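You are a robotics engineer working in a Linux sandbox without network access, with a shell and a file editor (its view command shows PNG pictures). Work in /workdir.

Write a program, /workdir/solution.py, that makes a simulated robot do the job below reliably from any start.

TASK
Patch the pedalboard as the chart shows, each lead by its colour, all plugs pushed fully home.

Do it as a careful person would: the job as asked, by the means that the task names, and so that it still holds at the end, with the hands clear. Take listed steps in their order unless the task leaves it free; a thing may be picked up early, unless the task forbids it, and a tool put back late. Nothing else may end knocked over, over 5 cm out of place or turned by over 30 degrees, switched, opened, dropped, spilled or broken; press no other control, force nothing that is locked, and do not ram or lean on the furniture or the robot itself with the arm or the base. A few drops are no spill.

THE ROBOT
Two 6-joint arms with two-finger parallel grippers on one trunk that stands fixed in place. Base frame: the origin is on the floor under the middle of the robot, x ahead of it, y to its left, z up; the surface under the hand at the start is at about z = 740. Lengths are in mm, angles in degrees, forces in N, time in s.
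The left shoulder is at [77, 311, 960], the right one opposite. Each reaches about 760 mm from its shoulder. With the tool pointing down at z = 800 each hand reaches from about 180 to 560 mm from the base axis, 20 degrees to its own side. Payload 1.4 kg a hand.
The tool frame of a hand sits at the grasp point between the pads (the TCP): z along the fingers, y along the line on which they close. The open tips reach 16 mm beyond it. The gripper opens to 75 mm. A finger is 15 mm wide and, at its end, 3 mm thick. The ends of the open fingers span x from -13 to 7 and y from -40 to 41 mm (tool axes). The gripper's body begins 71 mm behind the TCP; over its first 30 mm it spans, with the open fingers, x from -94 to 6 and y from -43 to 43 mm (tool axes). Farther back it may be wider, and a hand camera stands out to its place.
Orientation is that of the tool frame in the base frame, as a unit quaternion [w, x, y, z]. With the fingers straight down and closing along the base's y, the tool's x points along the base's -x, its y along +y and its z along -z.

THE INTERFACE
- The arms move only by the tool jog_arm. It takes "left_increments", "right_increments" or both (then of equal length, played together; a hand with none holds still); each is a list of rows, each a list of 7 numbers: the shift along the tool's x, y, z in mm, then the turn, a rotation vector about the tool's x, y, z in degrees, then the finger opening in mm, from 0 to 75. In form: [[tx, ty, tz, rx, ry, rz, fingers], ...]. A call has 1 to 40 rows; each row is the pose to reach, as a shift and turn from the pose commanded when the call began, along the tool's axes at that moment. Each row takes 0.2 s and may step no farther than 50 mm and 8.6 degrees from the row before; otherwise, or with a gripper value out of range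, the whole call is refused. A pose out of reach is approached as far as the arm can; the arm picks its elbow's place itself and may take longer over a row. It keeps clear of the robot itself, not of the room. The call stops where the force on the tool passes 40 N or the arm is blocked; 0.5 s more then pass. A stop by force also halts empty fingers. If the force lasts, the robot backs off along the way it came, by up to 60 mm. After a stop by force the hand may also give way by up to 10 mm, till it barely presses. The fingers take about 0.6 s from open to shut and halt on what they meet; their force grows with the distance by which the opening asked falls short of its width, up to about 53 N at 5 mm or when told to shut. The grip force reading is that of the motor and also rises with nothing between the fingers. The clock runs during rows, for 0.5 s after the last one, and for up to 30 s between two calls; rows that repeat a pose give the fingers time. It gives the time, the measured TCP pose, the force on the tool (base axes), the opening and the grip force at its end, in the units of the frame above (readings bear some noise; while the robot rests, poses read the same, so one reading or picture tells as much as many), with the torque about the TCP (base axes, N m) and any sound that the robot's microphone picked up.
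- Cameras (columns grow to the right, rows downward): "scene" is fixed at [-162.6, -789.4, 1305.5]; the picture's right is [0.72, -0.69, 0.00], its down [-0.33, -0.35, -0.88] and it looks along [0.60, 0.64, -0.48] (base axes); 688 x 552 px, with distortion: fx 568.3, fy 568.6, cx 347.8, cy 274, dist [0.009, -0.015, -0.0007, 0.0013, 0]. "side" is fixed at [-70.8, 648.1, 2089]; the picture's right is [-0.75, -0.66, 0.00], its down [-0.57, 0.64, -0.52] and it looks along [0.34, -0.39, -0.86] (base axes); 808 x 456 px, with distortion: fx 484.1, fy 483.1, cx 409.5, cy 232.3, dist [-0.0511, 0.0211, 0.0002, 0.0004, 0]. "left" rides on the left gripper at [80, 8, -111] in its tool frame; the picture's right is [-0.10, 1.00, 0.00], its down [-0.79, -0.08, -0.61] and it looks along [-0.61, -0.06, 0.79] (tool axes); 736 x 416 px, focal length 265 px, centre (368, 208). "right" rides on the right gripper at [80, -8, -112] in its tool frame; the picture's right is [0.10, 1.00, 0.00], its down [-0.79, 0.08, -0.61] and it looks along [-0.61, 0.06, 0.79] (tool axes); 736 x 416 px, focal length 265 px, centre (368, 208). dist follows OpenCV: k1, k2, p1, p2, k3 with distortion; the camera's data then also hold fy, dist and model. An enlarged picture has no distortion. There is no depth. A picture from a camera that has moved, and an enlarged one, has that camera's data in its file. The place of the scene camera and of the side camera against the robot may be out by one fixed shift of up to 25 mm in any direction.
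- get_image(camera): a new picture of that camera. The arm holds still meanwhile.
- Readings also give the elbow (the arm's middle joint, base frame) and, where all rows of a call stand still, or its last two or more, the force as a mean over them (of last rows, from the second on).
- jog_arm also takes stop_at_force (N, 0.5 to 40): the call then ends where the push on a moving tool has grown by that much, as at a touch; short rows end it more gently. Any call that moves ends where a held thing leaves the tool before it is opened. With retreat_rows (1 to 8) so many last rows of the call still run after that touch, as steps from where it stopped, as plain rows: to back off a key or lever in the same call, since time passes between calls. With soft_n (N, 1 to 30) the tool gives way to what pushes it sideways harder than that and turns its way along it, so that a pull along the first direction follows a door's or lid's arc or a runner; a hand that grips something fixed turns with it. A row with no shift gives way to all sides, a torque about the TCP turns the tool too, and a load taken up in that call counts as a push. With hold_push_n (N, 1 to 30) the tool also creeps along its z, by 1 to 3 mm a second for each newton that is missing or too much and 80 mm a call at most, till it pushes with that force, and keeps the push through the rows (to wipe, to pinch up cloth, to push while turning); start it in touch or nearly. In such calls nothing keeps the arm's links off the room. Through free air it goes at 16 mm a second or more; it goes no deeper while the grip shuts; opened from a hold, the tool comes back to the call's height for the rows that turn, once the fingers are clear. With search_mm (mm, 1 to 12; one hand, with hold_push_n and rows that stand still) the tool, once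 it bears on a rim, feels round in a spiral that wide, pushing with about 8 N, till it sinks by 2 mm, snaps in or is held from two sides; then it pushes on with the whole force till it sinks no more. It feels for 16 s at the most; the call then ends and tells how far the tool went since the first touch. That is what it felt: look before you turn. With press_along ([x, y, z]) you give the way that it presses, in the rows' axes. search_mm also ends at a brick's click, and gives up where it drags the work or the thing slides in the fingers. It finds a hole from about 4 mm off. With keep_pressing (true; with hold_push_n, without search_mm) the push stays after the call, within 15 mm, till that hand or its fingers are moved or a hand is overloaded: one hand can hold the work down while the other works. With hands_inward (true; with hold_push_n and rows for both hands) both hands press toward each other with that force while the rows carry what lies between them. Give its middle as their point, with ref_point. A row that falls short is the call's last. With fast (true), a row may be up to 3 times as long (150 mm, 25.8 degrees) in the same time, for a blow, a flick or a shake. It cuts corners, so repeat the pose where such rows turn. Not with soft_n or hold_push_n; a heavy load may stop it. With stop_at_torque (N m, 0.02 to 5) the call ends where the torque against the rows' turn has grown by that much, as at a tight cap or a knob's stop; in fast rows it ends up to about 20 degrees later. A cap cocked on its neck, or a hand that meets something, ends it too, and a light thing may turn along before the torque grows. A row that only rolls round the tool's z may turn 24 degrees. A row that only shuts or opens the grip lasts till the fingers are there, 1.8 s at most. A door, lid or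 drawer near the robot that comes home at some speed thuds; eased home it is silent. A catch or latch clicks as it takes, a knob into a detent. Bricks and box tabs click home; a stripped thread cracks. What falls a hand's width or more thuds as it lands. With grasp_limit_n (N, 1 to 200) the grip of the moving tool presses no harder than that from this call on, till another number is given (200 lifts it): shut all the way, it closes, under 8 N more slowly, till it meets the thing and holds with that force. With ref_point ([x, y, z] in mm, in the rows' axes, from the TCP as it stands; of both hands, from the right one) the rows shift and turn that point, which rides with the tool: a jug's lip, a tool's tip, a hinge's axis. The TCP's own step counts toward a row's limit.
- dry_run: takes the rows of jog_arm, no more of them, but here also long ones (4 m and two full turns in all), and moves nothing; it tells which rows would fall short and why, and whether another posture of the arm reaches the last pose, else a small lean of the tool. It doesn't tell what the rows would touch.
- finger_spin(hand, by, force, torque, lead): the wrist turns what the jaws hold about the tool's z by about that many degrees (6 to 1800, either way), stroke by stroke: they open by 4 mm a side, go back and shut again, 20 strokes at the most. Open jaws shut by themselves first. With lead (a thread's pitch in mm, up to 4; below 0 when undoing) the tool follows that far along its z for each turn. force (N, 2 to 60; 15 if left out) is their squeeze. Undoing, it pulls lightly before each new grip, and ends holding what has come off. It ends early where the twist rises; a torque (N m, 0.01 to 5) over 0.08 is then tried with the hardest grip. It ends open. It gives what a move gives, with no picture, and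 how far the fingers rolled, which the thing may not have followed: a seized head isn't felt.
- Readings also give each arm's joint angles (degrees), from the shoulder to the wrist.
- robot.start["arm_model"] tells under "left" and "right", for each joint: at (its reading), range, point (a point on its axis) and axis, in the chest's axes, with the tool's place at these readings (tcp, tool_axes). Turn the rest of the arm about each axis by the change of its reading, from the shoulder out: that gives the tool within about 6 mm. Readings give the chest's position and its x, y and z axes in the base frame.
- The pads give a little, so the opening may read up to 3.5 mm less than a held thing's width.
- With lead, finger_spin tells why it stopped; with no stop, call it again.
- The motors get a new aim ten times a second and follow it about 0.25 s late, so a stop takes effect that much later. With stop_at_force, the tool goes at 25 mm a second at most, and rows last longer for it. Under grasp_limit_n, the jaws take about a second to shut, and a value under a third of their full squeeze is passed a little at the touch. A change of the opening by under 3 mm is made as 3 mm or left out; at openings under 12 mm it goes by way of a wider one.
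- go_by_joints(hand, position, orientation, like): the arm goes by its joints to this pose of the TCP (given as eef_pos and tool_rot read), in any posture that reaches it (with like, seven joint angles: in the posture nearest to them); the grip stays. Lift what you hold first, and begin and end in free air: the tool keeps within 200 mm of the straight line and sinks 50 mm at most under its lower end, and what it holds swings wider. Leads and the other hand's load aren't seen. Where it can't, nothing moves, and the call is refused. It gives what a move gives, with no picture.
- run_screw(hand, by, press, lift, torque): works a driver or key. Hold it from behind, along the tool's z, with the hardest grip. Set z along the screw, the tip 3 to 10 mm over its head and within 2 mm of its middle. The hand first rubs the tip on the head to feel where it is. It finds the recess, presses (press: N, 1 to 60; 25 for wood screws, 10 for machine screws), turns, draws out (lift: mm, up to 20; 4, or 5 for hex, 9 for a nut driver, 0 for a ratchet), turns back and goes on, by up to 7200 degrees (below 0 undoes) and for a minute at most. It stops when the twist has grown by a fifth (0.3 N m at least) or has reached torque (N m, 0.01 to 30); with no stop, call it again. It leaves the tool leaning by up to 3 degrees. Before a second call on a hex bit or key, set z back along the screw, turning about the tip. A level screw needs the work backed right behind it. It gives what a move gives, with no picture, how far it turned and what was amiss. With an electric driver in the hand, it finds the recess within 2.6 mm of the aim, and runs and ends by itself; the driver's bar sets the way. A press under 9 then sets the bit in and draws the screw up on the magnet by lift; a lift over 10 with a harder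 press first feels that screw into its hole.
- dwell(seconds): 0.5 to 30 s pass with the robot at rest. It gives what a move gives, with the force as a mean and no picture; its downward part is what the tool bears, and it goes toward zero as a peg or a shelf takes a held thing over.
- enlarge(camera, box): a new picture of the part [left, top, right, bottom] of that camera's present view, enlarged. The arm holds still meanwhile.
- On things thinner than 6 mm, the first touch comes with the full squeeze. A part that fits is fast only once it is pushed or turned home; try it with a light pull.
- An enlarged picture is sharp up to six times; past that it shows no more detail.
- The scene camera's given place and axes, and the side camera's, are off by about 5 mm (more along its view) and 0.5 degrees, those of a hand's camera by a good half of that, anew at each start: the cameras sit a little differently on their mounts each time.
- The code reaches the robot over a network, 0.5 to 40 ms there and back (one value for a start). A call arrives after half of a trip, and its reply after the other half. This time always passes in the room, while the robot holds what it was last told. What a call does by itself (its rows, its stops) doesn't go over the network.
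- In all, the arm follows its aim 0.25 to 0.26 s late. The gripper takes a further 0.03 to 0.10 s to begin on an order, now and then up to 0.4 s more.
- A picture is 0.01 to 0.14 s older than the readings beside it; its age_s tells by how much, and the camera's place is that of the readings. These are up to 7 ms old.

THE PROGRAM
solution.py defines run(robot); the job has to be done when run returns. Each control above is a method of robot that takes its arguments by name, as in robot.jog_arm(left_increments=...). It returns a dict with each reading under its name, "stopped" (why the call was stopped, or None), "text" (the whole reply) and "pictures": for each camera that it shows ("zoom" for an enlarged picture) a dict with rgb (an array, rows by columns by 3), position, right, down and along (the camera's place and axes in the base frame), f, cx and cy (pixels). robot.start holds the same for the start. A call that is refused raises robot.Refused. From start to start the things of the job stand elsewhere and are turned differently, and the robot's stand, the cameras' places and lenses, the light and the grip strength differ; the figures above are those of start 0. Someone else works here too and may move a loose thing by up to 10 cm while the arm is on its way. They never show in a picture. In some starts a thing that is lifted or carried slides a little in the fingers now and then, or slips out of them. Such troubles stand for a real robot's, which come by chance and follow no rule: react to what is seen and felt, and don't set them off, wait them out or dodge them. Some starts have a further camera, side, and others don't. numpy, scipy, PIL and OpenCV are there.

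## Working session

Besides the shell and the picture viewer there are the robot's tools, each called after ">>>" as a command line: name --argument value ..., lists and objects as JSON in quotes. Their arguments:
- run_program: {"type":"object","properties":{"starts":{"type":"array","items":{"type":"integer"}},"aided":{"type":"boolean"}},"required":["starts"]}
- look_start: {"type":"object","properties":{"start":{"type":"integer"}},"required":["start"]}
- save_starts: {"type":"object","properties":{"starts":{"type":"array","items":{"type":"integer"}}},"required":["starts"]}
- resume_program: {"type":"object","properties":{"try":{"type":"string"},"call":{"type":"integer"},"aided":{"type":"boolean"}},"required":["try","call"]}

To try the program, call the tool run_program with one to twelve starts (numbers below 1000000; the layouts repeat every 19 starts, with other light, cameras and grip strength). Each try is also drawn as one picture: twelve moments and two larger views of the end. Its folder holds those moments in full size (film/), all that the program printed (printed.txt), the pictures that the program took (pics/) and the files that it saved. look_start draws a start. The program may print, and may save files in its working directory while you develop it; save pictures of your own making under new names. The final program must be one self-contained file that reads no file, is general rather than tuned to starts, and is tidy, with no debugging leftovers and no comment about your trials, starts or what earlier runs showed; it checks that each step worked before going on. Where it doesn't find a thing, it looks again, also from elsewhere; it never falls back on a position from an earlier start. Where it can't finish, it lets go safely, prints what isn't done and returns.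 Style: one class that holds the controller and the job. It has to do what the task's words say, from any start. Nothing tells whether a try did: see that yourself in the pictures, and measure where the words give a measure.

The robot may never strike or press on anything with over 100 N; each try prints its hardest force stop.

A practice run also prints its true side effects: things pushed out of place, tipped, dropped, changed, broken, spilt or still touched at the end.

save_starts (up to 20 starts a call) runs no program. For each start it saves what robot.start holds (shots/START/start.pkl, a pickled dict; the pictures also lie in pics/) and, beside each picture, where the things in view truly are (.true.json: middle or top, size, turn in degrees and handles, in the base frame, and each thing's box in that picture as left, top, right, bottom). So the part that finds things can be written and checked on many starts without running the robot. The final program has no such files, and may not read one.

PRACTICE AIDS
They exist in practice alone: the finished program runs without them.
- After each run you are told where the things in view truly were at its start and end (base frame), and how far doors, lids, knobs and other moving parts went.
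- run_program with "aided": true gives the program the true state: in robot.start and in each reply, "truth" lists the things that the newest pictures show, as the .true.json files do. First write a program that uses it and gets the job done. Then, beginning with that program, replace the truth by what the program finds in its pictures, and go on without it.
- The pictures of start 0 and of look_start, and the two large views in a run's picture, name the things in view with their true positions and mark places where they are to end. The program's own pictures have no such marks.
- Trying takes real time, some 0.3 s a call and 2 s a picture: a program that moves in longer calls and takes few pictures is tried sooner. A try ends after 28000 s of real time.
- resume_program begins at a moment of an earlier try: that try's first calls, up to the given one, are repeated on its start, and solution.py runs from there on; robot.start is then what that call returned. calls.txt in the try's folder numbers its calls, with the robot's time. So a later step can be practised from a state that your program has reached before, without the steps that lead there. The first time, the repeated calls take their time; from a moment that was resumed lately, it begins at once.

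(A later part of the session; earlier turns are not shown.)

View /workdir/runs/049_start96/film.png

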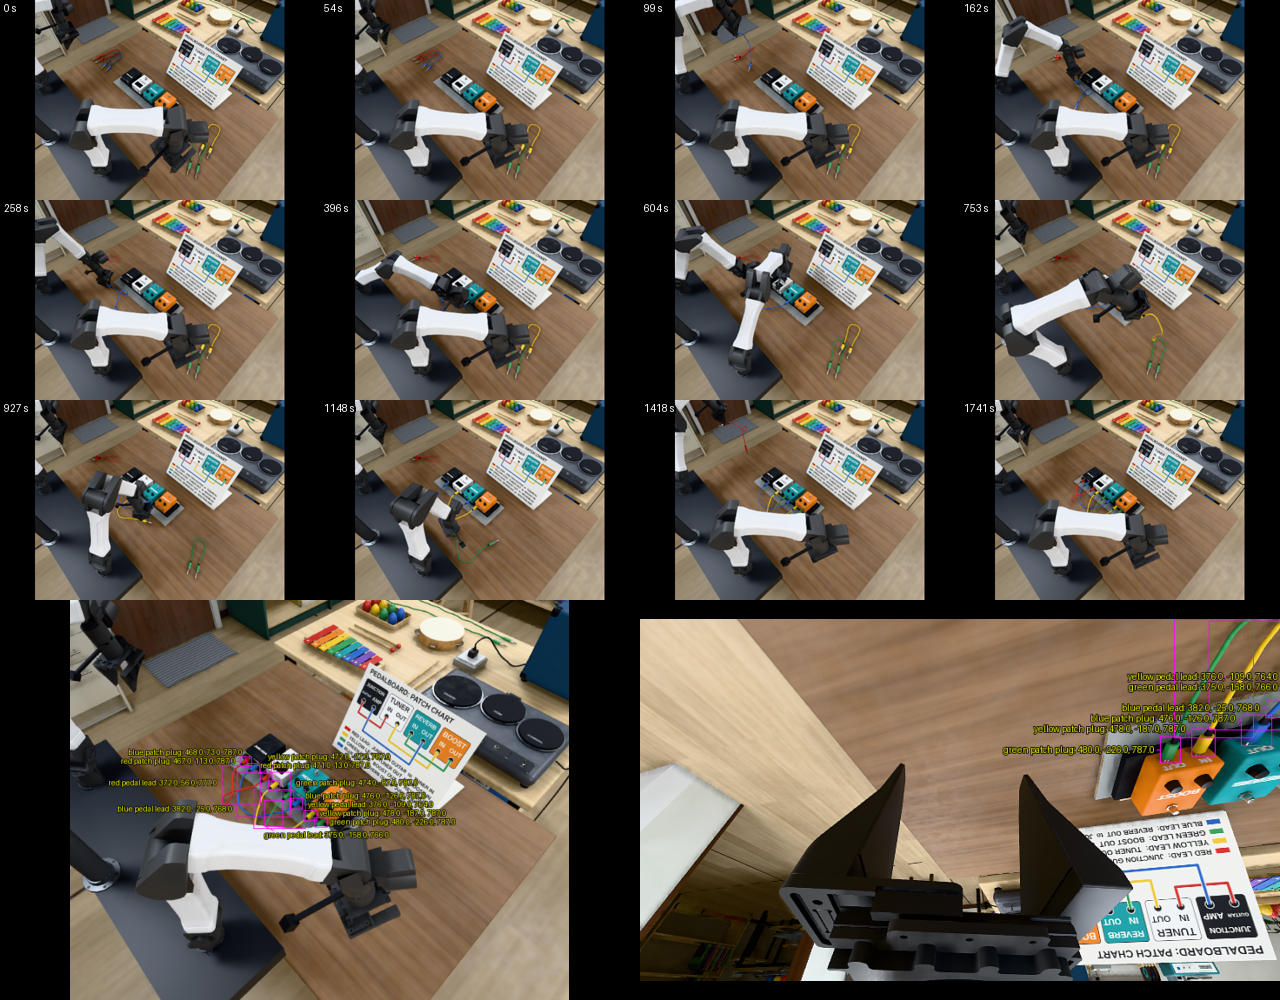

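```bash
cd /workdir && head -5 runs/049_start92/calls.txt; awk '{print $NF}' runs/049_start92/calls.txt | sort | uniq -c | sort -rn | head -5; grep -n -i -E "stop|force|block" runs/049_start92/calls.txt | head -20; cat tmp/sheet.py
```

```text
1 0.1 s dry_run
2 0.1 s dry_run
3 4.5 s jog_arm
4 5.6 s jog_arm
5 5.7 s dry_run
   1449 dry_run
    947 jog_arm
    172 enlarge
    101 get_image
      9 go_by_joints
"""sheet.py run t0 t1 [n] [kind]: contact sheet of a clean run's pictures between two robot times."""
import sys,glob,re,cv2,numpy as np
run,t0,t1=sys.argv[1],float(sys.argv[2]),float(sys.argv[3]); n=int(sys.argv[4]) if len(sys.argv)>4 else 12
kind=sys.argv[5] if len(sys.argv)>5 else 'all'
calls=[l.split() for l in open(f'runs/{run}/calls.txt')]
pc=[(int(c[0]),float(c[1])) for c in calls if c[3] in('get_image','enlarge')]
fs=sorted(glob.glob(f'runs/{run}/pics/*.png'),key=lambda f:int(f.split('/')[-1].split('_')[0]))
fs=[f for f in fs if int(f.split('/')[-1].split('_')[0])>0]
print(len(pc),len(fs))
fs=fs[len(fs)-len(pc):]
sel=[(c,t,f) for (c,t),f in zip(pc,fs) if t0<=t<=t1 and (kind=='all' or (kind=='zoom')==('zoom' in f))]
print(len(sel),[(c,int(t)) for c,t,f in sel])
sel=[sel[i] for i in sorted(set(np.linspace(0,len(sel)-1,n).round().astype(int)))]
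W=420 if n>6 else 640; cols=3 if n>6 else 2; ims=[]
for c,t,f in sel:
    im=cv2.resize(cv2.imread(f),(W,W*416//736),interpolation=cv2.INTER_AREA); cv2.putText(im,f'{c} {t:.0f}s {f.split("_")[-1][:-4]}',(4,16),0,.5,(0,0,255),2); ims.append(im)
while len(ims)%cols: ims.append(ims[0]*0)
cv2.imwrite('tmp/v.jpg',np.vstack([np.hstack(ims[i:i+cols]) for i in range(0,len(ims),cols)]))
```

View /workdir/runs/049_start92/film.png

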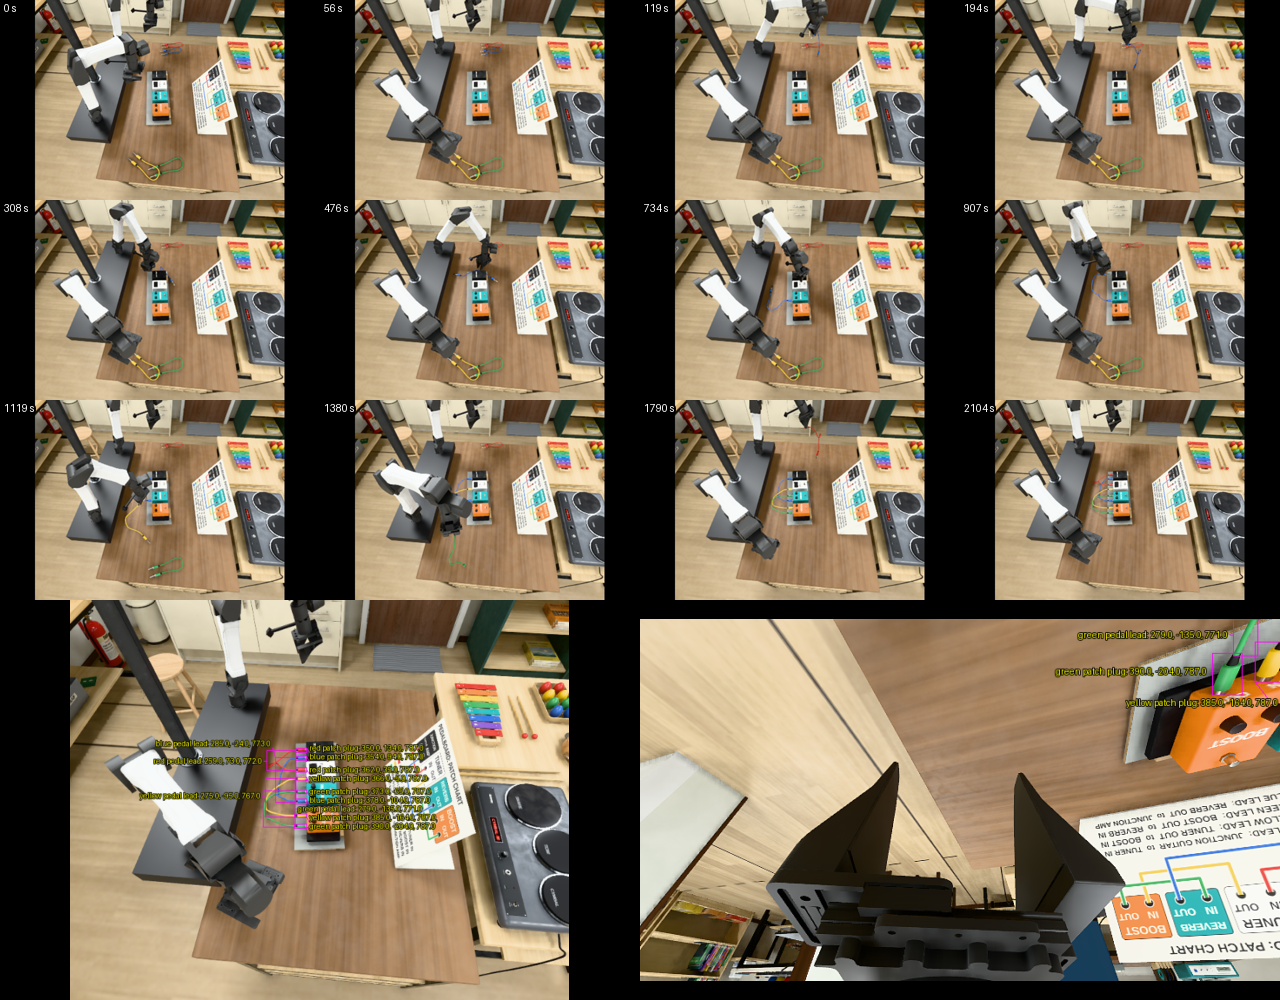

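```bash
cd /workdir && sed -n 420,1000p solution.py
```

```text
    step, share = fit_outline(view, lambda x: plug_outline(view.place, moved(plug, x), behind, sides),
                              TINTS[plug.colour], spread, np.zeros(5), hidden)
    return Record(**{**vars(moved(plug, step)), "share": share})


def best_fit(fits, enough):
    """The first of these fits whose share is enough, or else the best; a later one has to be clearly better."""
    best = None
    for fit in fits:
        best = fit if best is None or fit.share > best.share + 0.05 else best
        if best.share > enough:
            break
    return best


# Where to probe a plug: along, aside, toward the eye, and the weights of the lead's colour and of black there.
PROBES = np.array([(s, t, np.sqrt(49 - t * t), 0.04, 0) for s in (-10.5, -5, 0, 5, 10.5) for t in (-5, 0, 5)]
                  + [(s, t, 0, -0.04, 0) for s in (-9, 0, 9) for t in (-10, 10)]
                  + [(15.8, t, 6, -0.06, 0) for t in (-3, 0, 3)] + [(s, 0, 3, -0.04, -0.02) for s in (27, 33, 39)]
                  + [(-15.5, t, 0, -0.02, 0) for t in (-8.5, 8.5)]
                  + [(s, 0, 3, -0.03, 0.07) for s in (-18.5, -21)] + [(s, 0, 1, 0.08, 0) for s in (-28, -32)])


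def best_plug(view, maps, colour, place, ways):
    """The best-matching plug that lies near a place along one of these ways; what other leads hide counts in part."""
    ways = ways[:, None, None]
    sight = view.place - place
    near = unit(sight - ways * (ways @ sight)[..., None])
    shifts = np.array([(s, t) for s in (-7, -3.5, 0, 3.5, 7) for t in (-1.5, 0, 1.5)])[None, :, None]
    places = place + shifts[..., :1] * ways + shifts[..., 1:] * np.cross(ways, near)
    at = project(view, places + PROBES[:, :1] * ways + PROBES[:, 1:2] * np.cross(ways, near) + PROBES[:, 2:3] * near)
    score = sample(maps[colour], at) @ PROBES[:, 3] + sample(maps["black"], at) @ PROBES[:, 4]
    score += 0.6 * sample(maps["others"], at) @ np.maximum(PROBES[:, 3:].max(1), 0)
    score -= 0.1 * (~inside(view, at[..., np.abs(PROBES[:, 0]) < 25, :], 0)).sum(-1)
    way, shift = np.unravel_index(score.argmax(), score.shape)
    return Record(colour=colour, place=places[way, shift, 0], way=ways[way, 0, 0], up=UP, score=score.max())


def find_plugs(view, maps, colour, level=TABLE + RADIUS, slopes=(0,)):
    """The plugs of a colour in a view, if they lie near that level; the clearest first."""
    maps, own = dict(maps, others=other_leads(maps, colour)), (maps[colour] > 0.5).astype(np.uint8)
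    bridged = cv2.morphologyEx(own, cv2.MORPH_CLOSE, np.ones((2 * int(view.f / 32) + 1,) * 2, np.uint8))
    mask = cv2.morphologyEx(own | bridged & (maps["others"] > 0.3), cv2.MORPH_CLOSE, np.ones((3, 3), np.uint8))
    depth = cv2.distanceTransform(mask, cv2.DIST_L2, 5)
    peaks = np.argwhere((depth >= 2) & (depth >= cv2.dilate(depth, np.ones((5, 5), np.uint8))))[:, ::-1]
    thick = depth[peaks[:, 1], peaks[:, 0]]
    places = on_level(view, peaks, level)
    thick = thick * ((places - view.place) @ view.axes[:, 2]) / view.f
    ways = np.array([unit(toward(yaw) + UP * np.tan(np.radians(slope))) for yaw in range(0, 360, 8) for slope in slopes])
    plugs, tried = [], []
    likely = np.flatnonzero((thick > 4.2) & (thick < 13) & (np.linalg.norm(places - view.place, axis=1) < 520))
    for n in likely[np.argsort(np.abs(thick[likely] - 8))]:
        if len(tried) < 30 and all(np.linalg.norm(places[n] - other) > 5 for other in tried):
            tried.append(places[n])
            plugs.append(best_plug(view, maps, colour, places[n], ways))
    plugs.sort(key=lambda plug: -plug.score)
    return [plug for n, plug in enumerate(plugs)
            if plug.score > 0.58 and all(np.linalg.norm(plug.place - other.place) > 13.5 for other in plugs[:n])]


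def lies_under(lead, other):
    """Whether one lead passes under another: it is then seen in more pieces where they meet."""
    masks = [(colour > 0.4).astype(np.uint8) for colour in (lead, other)]
    pieces = []
    for mine, theirs in (masks, masks[::-1]):
        _, labels, stats, _ = cv2.connectedComponentsWithStats(mine)
        touching = np.unique(labels[(mine & cv2.dilate(theirs, np.ones((7, 7), np.uint8))) > 0])
        pieces.append((stats[touching, cv2.CC_STAT_AREA] > 12).sum())
    return pieces[0] > pieces[1]


def stretches(cable):
    """The middles and ways of the short, plain stretches among points that lie on a cable."""
    for point in cable[::max(1, len(cable) // 80)]:
        near = cable[np.linalg.norm(cable - point, axis=1) < 13]
        if len(near) >= 8:
            sizes, ways = np.linalg.svd(near - near.mean(0), full_matrices=False)[1:]
            if sizes[1] < 0.45 * sizes[0]:
                yield near.mean(0), ways[0]


def plug_in_jack(jack, colour, gap=0.0):
    """A plug that stands out of a jack by gap more than when home, in the board's frame."""
    return Record(colour=colour, place=JACKS[jack] - [COLLAR + gap, 0, 0], way=np.array([1.0, 0, 0]), up=UP)


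def cover_plug(mask, view, plug, length=TIP):
    """Marks what a plug hides in a view."""
    side = unit(np.cross(plug.way, view.place - plug.place))
    rim = [plug.place + along * plug.way + radius * out for out in (side, -side, np.cross(side, plug.way), np.cross(plug.way, side))
           for along, radius in ((BOOT, 5), (REAR, 9), (COLLAR, 9), (length, 4.5))]
    cv2.fillConvexPoly(mask, cv2.convexHull(np.round(project(view, np.array(rim))).astype(np.int32)), 1)


# ---------------------------------------------------------------- the chart

def patches(mask):
    """The convex outlines, areas and middles of the largest connected parts of a mask, the largest first."""
    mask = cv2.morphologyEx(mask.astype(np.uint8), cv2.MORPH_CLOSE, np.ones((3, 3), np.uint8))
    outlines = cv2.findContours(mask, cv2.RETR_CCOMP, cv2.CHAIN_APPROX_NONE)[0]
    parts = [Record(outline=cv2.convexHull(outline), area=-cv2.contourArea(outline, True), middle=outline[:, 0].mean(0))
             for outline in outlines]
    return sorted((part for part in parts if part.area > 3), key=lambda part: -part.area)[:12]


def pedal_rows(view):
    """What may be the chart's row of pedals: a mask of each pedal, and the pixels from the first one to the last."""
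    hue, sat, val = hsv_of(view.rgb)
    val = val / np.percentile(val, 90)
    icons = (val < 0.42, (hue > 160) & (hue < 195) & (sat > 0.35), (hue > 12) & (hue < 42) & (sat > 0.42) & (val > 0.38))
    solid = [[icon for icon in patches(mask) if icon.area > 0.55 * cv2.contourArea(icon.outline)] for mask in icons]

    def filled(*parts):
        return cv2.fillConvexPoly(np.zeros(hue.shape, np.uint8), cv2.convexHull(np.vstack([part.outline for part in parts])), 1)

    for first, third, last in product(*solid):
        span, sizes = last.middle - first.middle, np.sqrt([first.area, third.area, last.area])
        length, share = np.linalg.norm(span), 2 * sizes[0] / (2 * sizes[0] + sizes[2])
        if (np.linalg.norm(first.middle + share * span - third.middle) < 0.07 * length and 0.2 < sizes.mean() / length < 0.4
                and abs(np.log(sizes[1] / np.interp(share, (0, 1), sizes[::2]))) < 0.25):
            second = cv2.erode(filled(first, third) - filled(first) - filled(third), np.ones((3, 3), np.uint8))
            if second.any() and np.median(sat[second > 0]) < 0.3 and np.median(val[second > 0]) > 0.45:
                yield Record(masks=(filled(first), second, filled(third), filled(last)), middle=first.middle + span / 2, span=span)


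def wiring(view):
    """The two jacks of each colour, told by the two lines that end in each of the chart's pedals; or None."""
    maps = colour_maps(view)
    for row, least in product(pedal_rows(view), (0.5, 0.2, 0.8)):
        colours = []
        for mask in row.masks:
            ends = [(end.area, end.middle @ row.span, colour) for colour in TINTS for end in patches(maps[colour] * mask > least)]
            ends = sorted(ends, reverse=True) + [(0,)]
            if len(ends) > 2 and ends[2][0] < 0.6 * ends[1][0]:
                colours += [colour for _, _, colour in sorted(ends[:2], key=lambda end: end[1])]
        if all(colours.count(colour) == 2 for colour in TINTS):
            return {colour: tuple(jack for jack, other in enumerate(colours) if other == colour) for colour in TINTS}
    return None


# ---------------------------------------------------------------- the robot and the room

DRIFT = 0.35  # degrees by which a joint's offset wanders with the posture
STIFFNESS = np.radians([80, 80, 80, 11, 10, 10])  # N m per degree
FLEX = 0.4  # mm per N by which the tool bends back unseen by the readings
MOST_LEAD = 205  # mm by which an order may lead the tool before the robot takes the arm as blocked
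# Ever firmer pushes: N, and the degrees by which the wrist's softest joint leads on top of that.
SHOVES = [(18, 3), (19, 4), (20, 5), (21, 6), (22, 7), (23, 8), (23, 9), (23, 10), (24, 10)]
SHAKE = np.array([[1, 1, -1, 1, 1, 1], [-1, 1, 1, -1, 1, -1], [-1, -1, 1, -1, -1, -1], [1, -1, -1, 1, -1, 1]])
FINGERTIPS = np.array([3.0, 0, 16])
FINGER = np.array([[7, 0, 16], [7, 3, 16], [-2, 0, 16], [-2, 3, 16], [7, 0, -60], [7, 22, -60], [7, 8, -12],
                   [-74, 0, -60], [-74, 36, -60], [7, 25, -45.0]])
FINGER_EDGES = [((6.5, 14.06, -28), (6.5, 7.3, -12), 1, 6), ((6.5, 7.3, -12), (6.5, 2.5, 15), 1, 12),
                ((-28.36, 0, -14), (-5.8, 0, 16), -1, 12)]
PALM = np.array([[x, y, z] for x in (8, -94) for y in (-66, 66) for z in (-61, -110.0)])
# Points on one finger's surface, from the pad's plane outward.
FINGER_SKIN = np.array([(x, side * thick, z) for z, thick in ((16, 3), (10, 4), (2, 6), (-12, 8), (-28, 16), (-45, 25), (-60, 36))
                        for x in np.linspace(7, -2 - 0.95 * (16 - z), 7) for side in (0, 1)])
# What stands on the board, in its frame: least x and y, greatest x and y, top.
BLOCKS = [(-54, -189, 54, 189, 75), (-44, -185, 45, 185, 92), (-56, -215, 56, 215, 29), (-100, -240, 70, 240, 9)]
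FAR = 630  # the chart leans back from somewhere behind this x
# The part of the table on which leads are mapped.
CELL, CORNER = 2.5, np.array([160.0, -760.0])
GROUND = np.stack(np.broadcast_arrays(*np.ix_(np.arange(160, 780, CELL), np.arange(-760, 760, CELL)), TABLE + 4), -1)


def rows_for(arm, orders):
    """The rows of one call that take the tool from the arm's present order through these."""
    place, axes = forward(arm, arm.order)
    poses = (forward(arm, order) for order in orders)
    return [[float(v) for v in np.r_[(there - place) @ axes, turn_of(axes.T @ there_axes), arm.opening]] for there, there_axes in poses]


def row_count(arm, start, stop, pace):
    (a, a_axes), (b, b_axes) = forward(arm, start), forward(arm, stop)
    return int(max(np.linalg.norm(b - a) / pace, np.linalg.norm(turn_of(a_axes.T @ b_axes)) / min(7.5, pace / 2))) + 1


def yield_of(arm, q, point, force):
    """The angles by which the joints give way when a point of the tool presses with a force."""
    _, axes, jac = forward(arm, q, True)
    return (np.degrees(jac[:3]).T @ force + jac[3:].T @ np.cross(axes @ point, force)) / 1000 / STIFFNESS


def off_stand(eye):
    """How far a hand's camera is outside the space that it must leave round the robot's stand."""
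    return max(eye[0] - 191, eye[2] - 866, abs(eye[1]) - 478)


def finger_outline(opening):
    """Points on the fingers' edges as the hand's camera sees them: place, tangent and outward direction."""
    rows = []
    for side, (start, stop, outward, count) in product((-1, 1), FINGER_EDGES):
        start, stop = (np.array([start, stop]) + [0, opening / 2, 0]) * [1, side, 1]
        rows += [np.r_[start + s * (stop - start), unit(stop - start), 0, side * outward, 0] for s in np.linspace(0.12, 0.88, count)]
    return np.hsplit(np.array(rows), 3)


def view_of(picture):
    axes = Rotation.from_matrix(np.array([picture[name] for name in ("right", "down", "along")]).T).as_matrix()
    return Record(rgb=picture["rgb"].astype(np.float32), place=np.array(picture["position"], float), axes=axes,
                  f=picture["f"], centre=np.array([picture["cx"], picture["cy"]]) - 0.5)


class Patcher:
    """The controller of both arms, and the job."""

    def __init__(self, robot):
        self.robot = robot
        self.reading = dict(robot.start)
        self.arms = {hand: self.describe_arm(hand, 18 * n) for n, hand in enumerate(HANDS)}
        # One filter holds, for each arm, the joints' offsets, their drift with posture and their play,
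        # and then the board's x, y, z and yaw.
        self.state = np.r_[np.tile(np.r_[np.zeros(12), np.full(6, 0.13)], 2), 0, 0, TABLE, 0]
        spread = np.r_[1.2, 1.5, 1.5, 3, 2.5, 3, np.full(6, DRIFT), np.full(6, 0.08)]
        self.covariance = np.diag(np.r_[spread, spread, 25, 25, 1, 5] ** 2)
        # The two jacks of each colour, how far the plug stands out of each jack that has one, and the jacks heard to snap.
        self.chart, self.plugged, self.snapped = {}, {}, set()
        self.lying = {colour: np.zeros(GROUND.shape[:2], np.float32) for colour in TINTS}
        self.last_seen, self.reached_for = {}, {colour: [] for colour in TINTS}
        self.setbacks, self.heard = Counter(), ""

    # ------------------------------------------------------------ readings and the true pose

    def describe_arm(self, hand, slot):
        start = self.robot.start
        model, frame = start["arm_model"][hand], np.array(start["chest axes"]).T
        chest = start[hand + "_eef_pos"] - frame @ model["tcp"]
        arm = Record(hand=hand, slot=slot, zero=np.array(model["at"])[JOINTS], limits=np.array(model["range"])[JOINTS],
                     points=np.array(model["point"])[JOINTS] @ frame.T + chest,
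                     axes=unit(np.array(model["axis"])[JOINTS] @ frame.T), tcp=frame @ model["tcp"] + chest,
                     tool=Rotation.from_matrix(frame @ np.array(model["tool_axes"]).T).as_matrix())
        crossing = arm.points[5] + arm.axes[5] * (arm.axes[5] @ (arm.points[4] - arm.points[5]))
        arm.wrist = arm.tool.T @ (arm.tcp - crossing)
        arm.q, arm.order, arm.play = arm.zero.copy(), arm.zero.copy(), np.zeros(6)
        arm.opening = float(np.clip(start[hand + "_gripper_width"], 0, 75))
        arm.friction = np.array([0.4, 1.1, 1.0, 1.8, 1.4, 1.4])
        arm.doubt = np.array([np.diag([0.3 * f, 0.4 * f]) ** 2 for f in arm.friction])
        picture = start["pictures"].get(hand) or self.robot.get_image(camera=hand)["pictures"][hand]
        view = view_of(picture)
        arm.eye, arm.gaze = arm.tool.T @ (view.place - arm.tcp), arm.tool.T @ view.axes
        arm.held, arm.parked = None, False
        arm.lens = Record(f=view.f, centre=view.centre, size=np.array(view.rgb.shape[1::-1]))
        return arm

    def note(self, reply):
        """Takes in the readings of a reply."""
        self.reading.update(reply)
        for hand, arm in self.arms.items():
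            q = np.array(self.reading[hand + "_joint angles"])[JOINTS]
            place, _, jac = forward(arm, q, True)
< truncated lines 252-309 >
... look_at(self, arm, place, span):
        """An enlarged picture that shows about span mm from top to bottom round a place."""
        camera = self.in_world(arm)
        zoom = arm.lens.size[1] * ((place - camera.place) @ camera.axes[:, 2]) / camera.f / span
        return self.look(arm, project(camera, place), np.clip(zoom, 1.2, 6))

    def own_fingers(self, arm, view, margin=2.5):
        """Mask of what the gripper hides in a view of its camera."""
        view, half = self.in_tool(arm, view), self.width(arm) / 2
        mask = np.zeros(view.rgb.shape[:2], np.uint8)
        for solid in [(FINGER + [0, half, 0]) * [1, side, 1] for side in (-1, 1)] + [PALM]:
            cv2.fillConvexPoly(mask, cv2.convexHull(np.round(project(view, solid)).astype(np.int32)), 1)
        size = 2 * int(margin * view.f / 140) + 1
        return cv2.dilate(mask, np.ones((size, size), np.uint8))

    def centre_camera(self, arm):
        """Finds the camera's true place on its mount from the outline of the open fingers; tells whether it did."""
        points, tangents, outward = finger_outline(self.width(arm))
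        view = self.in_tool(arm, self.look(arm, project(self.in_tool(arm), points).mean(0), 2.8))
        shift, share = max((fit_outline(view, lambda x: (points - x, tangents, outward), (-0.75, -0.55, -0.35), [4, 4, 4],
                                        view.axes @ [right, down, 0]) for right, down in product((-4, 0, 4), repeat=2)),
                           key=lambda fit: fit[1])
        if share > 0.6:
            arm.eye = arm.eye + shift
        return share > 0.6

    def hidden_board(self, arm, view):
        """Mask of what the gripper, the plugs and the cables hide of the board."""
        mask, maps = self.own_fingers(arm, view), colour_maps(view)
        if arm.held:
            cover_plug(mask, self.in_tool(arm, view), arm.held)
        for jack, gap in self.plugged.items():
            cover_plug(mask, self.in_board(arm, view), plug_in_jack(jack, self.colour_for(jack), gap), COLLAR + gap)
        leads = (sum(maps[colour] for colour in TINTS) > 0.5).astype(np.uint8)
        return mask | cv2.dilate(cv2.erode(leads, np.ones((3, 3), np.uint8)), np.ones((9, 9), np.uint8))

    def sight_board(self, arm, view):
        """Fits the board in a view and improves the filter with it.

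        Returns the view in the board's frame, or None where the board was not recognised.
        """
        seen = self.in_board(arm, view)
        pivot = np.array([-40, np.clip(seen.place[1], -150, 150), 45])
        change = np.zeros((6, len(self.state)))
        for n in np.r_[arm.slot:arm.slot + 18, -4:0]:
            other = self.in_board(arm, view, self.state + 0.01 * np.eye(len(self.state))[n])
            spin = other.axes @ seen.axes.T
            change[:, n] = np.r_[turn_of(spin), other.place - pivot - spin @ (seen.place - pivot)] / 0.01
        before = change @ self.covariance @ change.T + np.diag(np.repeat([0.08, 0.2], 3) ** 2)
        step, after, agree, sought = fit_board(seen, pivot, before, self.hidden_board(arm, view))
        if agree < max(25, 0.33 * sought):
            return None
        gain = self.covariance @ change.T @ np.linalg.inv(before)
        self.state = self.state + gain @ step
        self.covariance = self.covariance - gain @ (before - after) @ gain.T
        return nudged(seen, step, pivot)

    def spot_board(self, arm, view):
        """Finds the board in a view as if it had never been seen; tells whether it did."""
        guess, score = guess_board(view, self.own_fingers(arm, view))
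        before = self.state.copy()
        self.state[[-4, -3, -1]] = guess
        self.doubt_board(20)
        if score > 0.3 and self.sight_board(arm, view):
            return True
        self.state = before
        return False

    def resight_board(self, arm):
        """Finds the board in a new picture, even if it has slid; tells whether it did."""
        view = self.look(arm)
        for shift in (0.5, 5, 15):
            self.doubt_board(shift)
            if self.sight_board(arm, view):
                return True
        return self.spot_board(arm, view)

    def doubt_board(self, shift):
        """Allows for the board having slid by about that many mm."""
        self.covariance[-4:, -4:] += np.diag([shift, shift, 0, shift / 4]) ** 2

    # ------------------------------------------------------------ moving

    def rehearse(self, *tracks):
        """Whether the robot could play these joint orders without falling short or meeting itself."""
        count = len(tracks[0][1])
        picks = np.linspace(count - 1, 0, min(count, 40)).round().astype(int)[::-1]
        try:
            reply = self.robot.dry_run(**{arm.hand + "_increments": rows_for(arm, np.array(orders)[picks]) for arm, orders in tracks})
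        except self.robot.Refused:
            return False
        return "fall short" not in reply["text"]

    def send(self, *tracks):
        """Plays, for each arm, a list of joint orders as rows; tells whether they all ran."""
        done, self.heard = 0, ""
        while done < len(tracks[0][1]):
            calls = np.array([rows_for(arm, orders[done:done + 40]) for arm, orders in tracks])
            count = max(1, np.cumprod(np.linalg.norm(calls[..., 3:6], axis=2).max(0) < 120).sum())
            try:
                reply = self.robot.jog_arm(**{arm.hand + "_increments": rows[:count].tolist() for (arm, _), rows in zip(tracks, calls)})
            except self.robot.Refused:
                return False
            self.note(reply)
            self.heard += "".join(line for line in reply["text"].splitlines() if line.startswith("heard"))
            done += count
            for arm, orders in tracks:
                arm.parked, arm.order = False, np.array(orders[done - 1])
            if reply["stopped"] or "out of reach" in reply["text"]:
                for arm, _ in tracks:
                    self.relax(arm)
                return False
        return True

    def go_by_joints(self, arm, q):
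        """Gives the arm an order that does not depend on the one before; tells whether it was taken."""
        place, axes = forward(arm, q)
        try:
            self.note(self.robot.go_by_joints(hand=arm.hand, position=place.tolist(), like=np.insert(q, 2, 0).tolist(),
                                              orientation=np.roll(Rotation.from_matrix(axes).as_quat(), 1).tolist()))
        except self.robot.Refused:
            return False
        arm.parked, arm.order = False, q
        return True

    def relax(self, arm):
        """Sets the order to where the arm has got to, so that it stops pressing."""
        if not self.go_by_joints(arm, arm.q):
            arm.order = arm.q
            arm.doubt[:, 0, 0] += (2 * arm.friction) ** 2

    def sweep(self, *tracks, pace=45.0):
        """Like send, with as many rows between the orders as the pace needs and time to come to rest, and rehearsed first."""
        keys = [[arm.order] + list(orders) + [orders[-1]] * 3 for arm, orders in tracks]
        counts = np.max([[row_count(arm, a, b, pace) for a, b in zip(orders, orders[1:])]
                         for (arm, _), orders in zip(tracks, keys)], 0)
        tracks = [(arm, np.vstack([np.linspace(a, b, count + 1)[1:] for a, b, count in zip(orders, orders[1:], counts)]))
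                  for (arm, _), orders in zip(tracks, keys)]
        return self.rehearse(*tracks) and self.send(*tracks)

    @staticmethod
    def orders_for(arm, path):
        """Orders that lead these joint readings by the joints' friction."""
        lead, orders = np.clip((arm.order - arm.q) / arm.friction, -1, 1), []
        for last, q in zip([arm.q] + path, path):
            lead = np.where(np.abs(q - last) > 0.06, np.sign(q - last), 0.7 * lead)
            orders.append(q + lead * arm.friction)
        return orders

    def follow(self, arm, path, pace=25.0, learn=True):
        """Moves through joint readings, and eases off if something holds the arm back; tells whether it got there."""
        start, last_step = arm.q, path[-1] - ([arm.q] + path)[-2]
        if not self.sweep((arm, self.orders_for(arm, path)), pace=pace):
            return False
        band = arm.friction + 2 * np.sqrt(arm.doubt[:, 0, 0])
        strain = arm.order - arm.q - np.clip(arm.order - arm.q, -band, band)
        if np.linalg.norm(forward(arm, arm.q, True)[2][:3] @ strain) > 12:
            self.relax(arm)
            return False
        if learn:
            self.learn_friction(arm, np.sign(last_step) * (np.abs(last_step) > 0.06), arm.q - start, path[-1] - arm.q)
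        return True

    @staticmethod
    def learn_friction(arm, lead, moved, short):
        """A small filter for each joint: how far the order is out of step, and how wide the friction band is."""
        for n in np.flatnonzero(lead):
            if abs(moved[n]) < 0.08 and short[n] * lead[n] < 0:
                continue
            row = np.array([1, lead[n]])
            doubt = arm.doubt[n] + np.diag([0.03, 0.07]) ** 2 * arm.friction[n] ** 2
            noise = arm.friction[n] * (0.25 if abs(moved[n]) > 4 else 0.1)
            gain = doubt @ row / (row @ doubt @ row + noise ** 2)
            step = gain * np.clip(arm.order[n] - arm.q[n] - lead[n] * arm.friction[n], -4, 4)
            arm.order[n] -= step[0]
            arm.friction[n] = np.clip(arm.friction[n] + step[1], 0.1, 6)
            arm.doubt[n] = doubt - np.outer(gain, row @ doubt)

    def joints_for(self, arm, place, axes, margin=1.0):
        """The joint readings at which the tool truly has that pose, or None."""
        q = inverse(arm, place, axes)
        if q is None:
            return None
        q = q - self.joint_error(arm, play=0)
        q = q - self.joint_error(arm, play=np.clip(arm.play + (q - arm.q) / 0.4, -1, 1)) + self.joint_error(arm, play=0)
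        room = np.minimum(q - arm.limits[:, 0], arm.limits[:, 1] - q) - arm.friction
        read, read_axes = forward(arm, q)
        stand = min(off_stand(place + axes @ arm.eye) + 8, off_stand(read + read_axes @ arm.eye))
        return q if min(room.min(), stand / 2) >= margin else None

    @staticmethod
    def bearing(arm, place):
        return heading(place - arm.points[0])

    def line(self, arm, place, axes, spacing=20.0, start=None):
        """Joint readings along a straight move of the tool that turns the way the wrist allows, or None."""
        here, here_axes = start or self.pose(arm)
        first, last = self.bearing(arm, here), self.bearing(arm, place)
        swing = wrap(yaw_of(axes) - last) - wrap(yaw_of(here_axes) - first) + wrap(last - first)
        rest = turn_of(turn(-swing * UP) @ axes @ here_axes.T)
        count = int(max(np.linalg.norm(place - here) / spacing, (abs(swing) + np.linalg.norm(rest)) / 6)) + 1
        path = [self.joints_for(arm, here + (place - here) * s, turn(swing * s * UP) @ turn(rest * s) @ here_axes, -1.0)
                for s in np.linspace(0, 1, count + 1)[1:]]
        return None if any(q is None for q in path) else path

    def through(self, arm, poses, spacing=30.0):
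        """Joint readings along straight moves through these poses, or None if the arm cannot go that way."""
        path, start = [], self.pose(arm)
        for pose in poses:
            leg = self.line(arm, *pose, spacing, start)
            if leg is None:
                return None
            path, start = path + leg, pose
        return path if self.rehearse((arm, self.orders_for(arm, path))) else None

    def pass_through(self, arm, poses, pace):
        path = self.through(arm, poses, 0.9 * pace)
        return path is not None and self.follow(arm, path, pace)

    def tow(self, arm, poses, pace):
        """Like pass_through, but in short calls, so that a cable that is caught holds the arm back before it drags anything."""
        path, count, width = self.through(arm, poses, 0.9 * pace), round(32 / pace), self.width(arm)
        return path is not None and all(self.follow(arm, path[n:n + count], pace) and self.width(arm) > 0.6 * width
                                        for n in range(0, len(path), count))

    def move(self, arm, place, axes=None, pace=20.0):
        return self.pass_through(arm, [(place, self.pose(arm)[1] if axes is None else axes)], pace)

    def settle(self, arm, place, axes, tolerance, loose, point=np.zeros(3), tries=4, learn=True):
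        """Corrects the pose until a point of the tool is within tolerance of its goal, or three times that along loose.

        The last small steps are left to the wrist, whose joints stick less than the arm's.
        """
        goal, weight = place + axes @ point, np.diag([1, 1, 1, 0.4, 0.4, 0.4])
        weight[:3, :3] -= 0.67 * np.outer(loose, loose)
        for attempt in range(tries + 1):
            here, here_axes, jac = forward(arm, arm.q + self.joint_error(arm), True)
            miss = weight @ np.r_[goal - here - here_axes @ point, turn_of(axes @ here_axes.T)]
            if attempt == tries or (np.linalg.norm(miss[:3]) < tolerance and np.linalg.norm(miss[3:]) < 0.7):
                break
            jac[:3] += np.radians(np.cross(jac[3:].T, here_axes @ point)).T
            jac, cost = weight @ jac, np.array([1, 3, 3, 0.1, 0.1, 0.1])
            step = np.linalg.solve(jac.T @ jac + np.diag(cost), jac.T @ miss)
            cost[:3] += 1e4 * (np.abs(step[:3]) < 0.17)
            if not self.follow(arm, [arm.q + np.linalg.solve(jac.T @ jac + np.diag(cost), jac.T @ miss)], 12, learn):
                break

    def pressing(self, arm, point, force, advance=np.zeros(3)):
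        """The order under which a point of the tool, moved on by advance, presses with a force against the joints' yield."""
        q = arm.q + self.joint_error(arm)
        return arm.q + np.linalg.solve(forward(arm, q, True)[2], np.r_[advance, 0, 0, 0]) + yield_of(arm, q, point, force)

    @staticmethod
    def shaken(arm, order, *sizes):
        """Orders that circle round one order, so that the joints' friction leaves no side load."""
        return [order] + [order + size * arm.friction * signs for size in sizes for signs in SHAKE] + [order]

    def grip(self, arm, opening):
        if opening != arm.opening:
            arm.opening = float(opening)
            self.send((arm, [arm.order] * 3))

    def route(self, arm, place, axes):
        """Joint readings that go up, over and down to a pose, or None; the way bends toward easy reach where it has to."""
        here, here_axes = self.pose(arm)
        place = np.asarray(place, float)
        if self.joints_for(arm, place, axes, -1.0) is None:
            return None
        height = TABLE + 135 if np.linalg.norm(place[:2] - here[:2]) > 25 else 0
        for bend in (0, 15, 40, 80):
            over = [self.within_reach(arm, np.r_[spot[:2], max(spot[2], height)], bend) for spot in (here, place)]
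            poses = [(over[0], here_axes), (over[1], axes), (place, axes)]
            if bend:
```

```bash
cd /workdir && grep -n go_by runs/049_start92/calls.txt; python3 tmp/sheet.py 049_start92 100 950 24 wide | cut -c1-600
```

```text
167:167 142.9 s go_by_joints
171:171 146.5 s go_by_joints
279:279 234.1 s go_by_joints
439:439 366.8 s go_by_joints
479:479 398.6 s go_by_joints
523:523 432.2 s go_by_joints
1027:1027 788.2 s go_by_joints
1581:1581 1176.4 s go_by_joints
1582:1582 1177.2 s go_by_joints
273 273
39 [(179, 156), (328, 274), (333, 278), (398, 340), (403, 343), (451, 377), (456, 380), (486, 409), (491, 412), (528, 437), (533, 440), (538, 444), (543, 447), (554, 456), (559, 459), (564, 463), (569, 466), (591, 488), (596, 491), (601, 495), (708, 584), (766, 626), (776, 632), (785, 636), (833, 659), (842, 671), (849, 674), (864, 685), (893, 729), (912, 740), (990, 752), (1041, 800), (1094, 812), (1209, 867), (1259, 907), (1269, 913), (1278, 918), (1282, 919), (1316, 947)]
```

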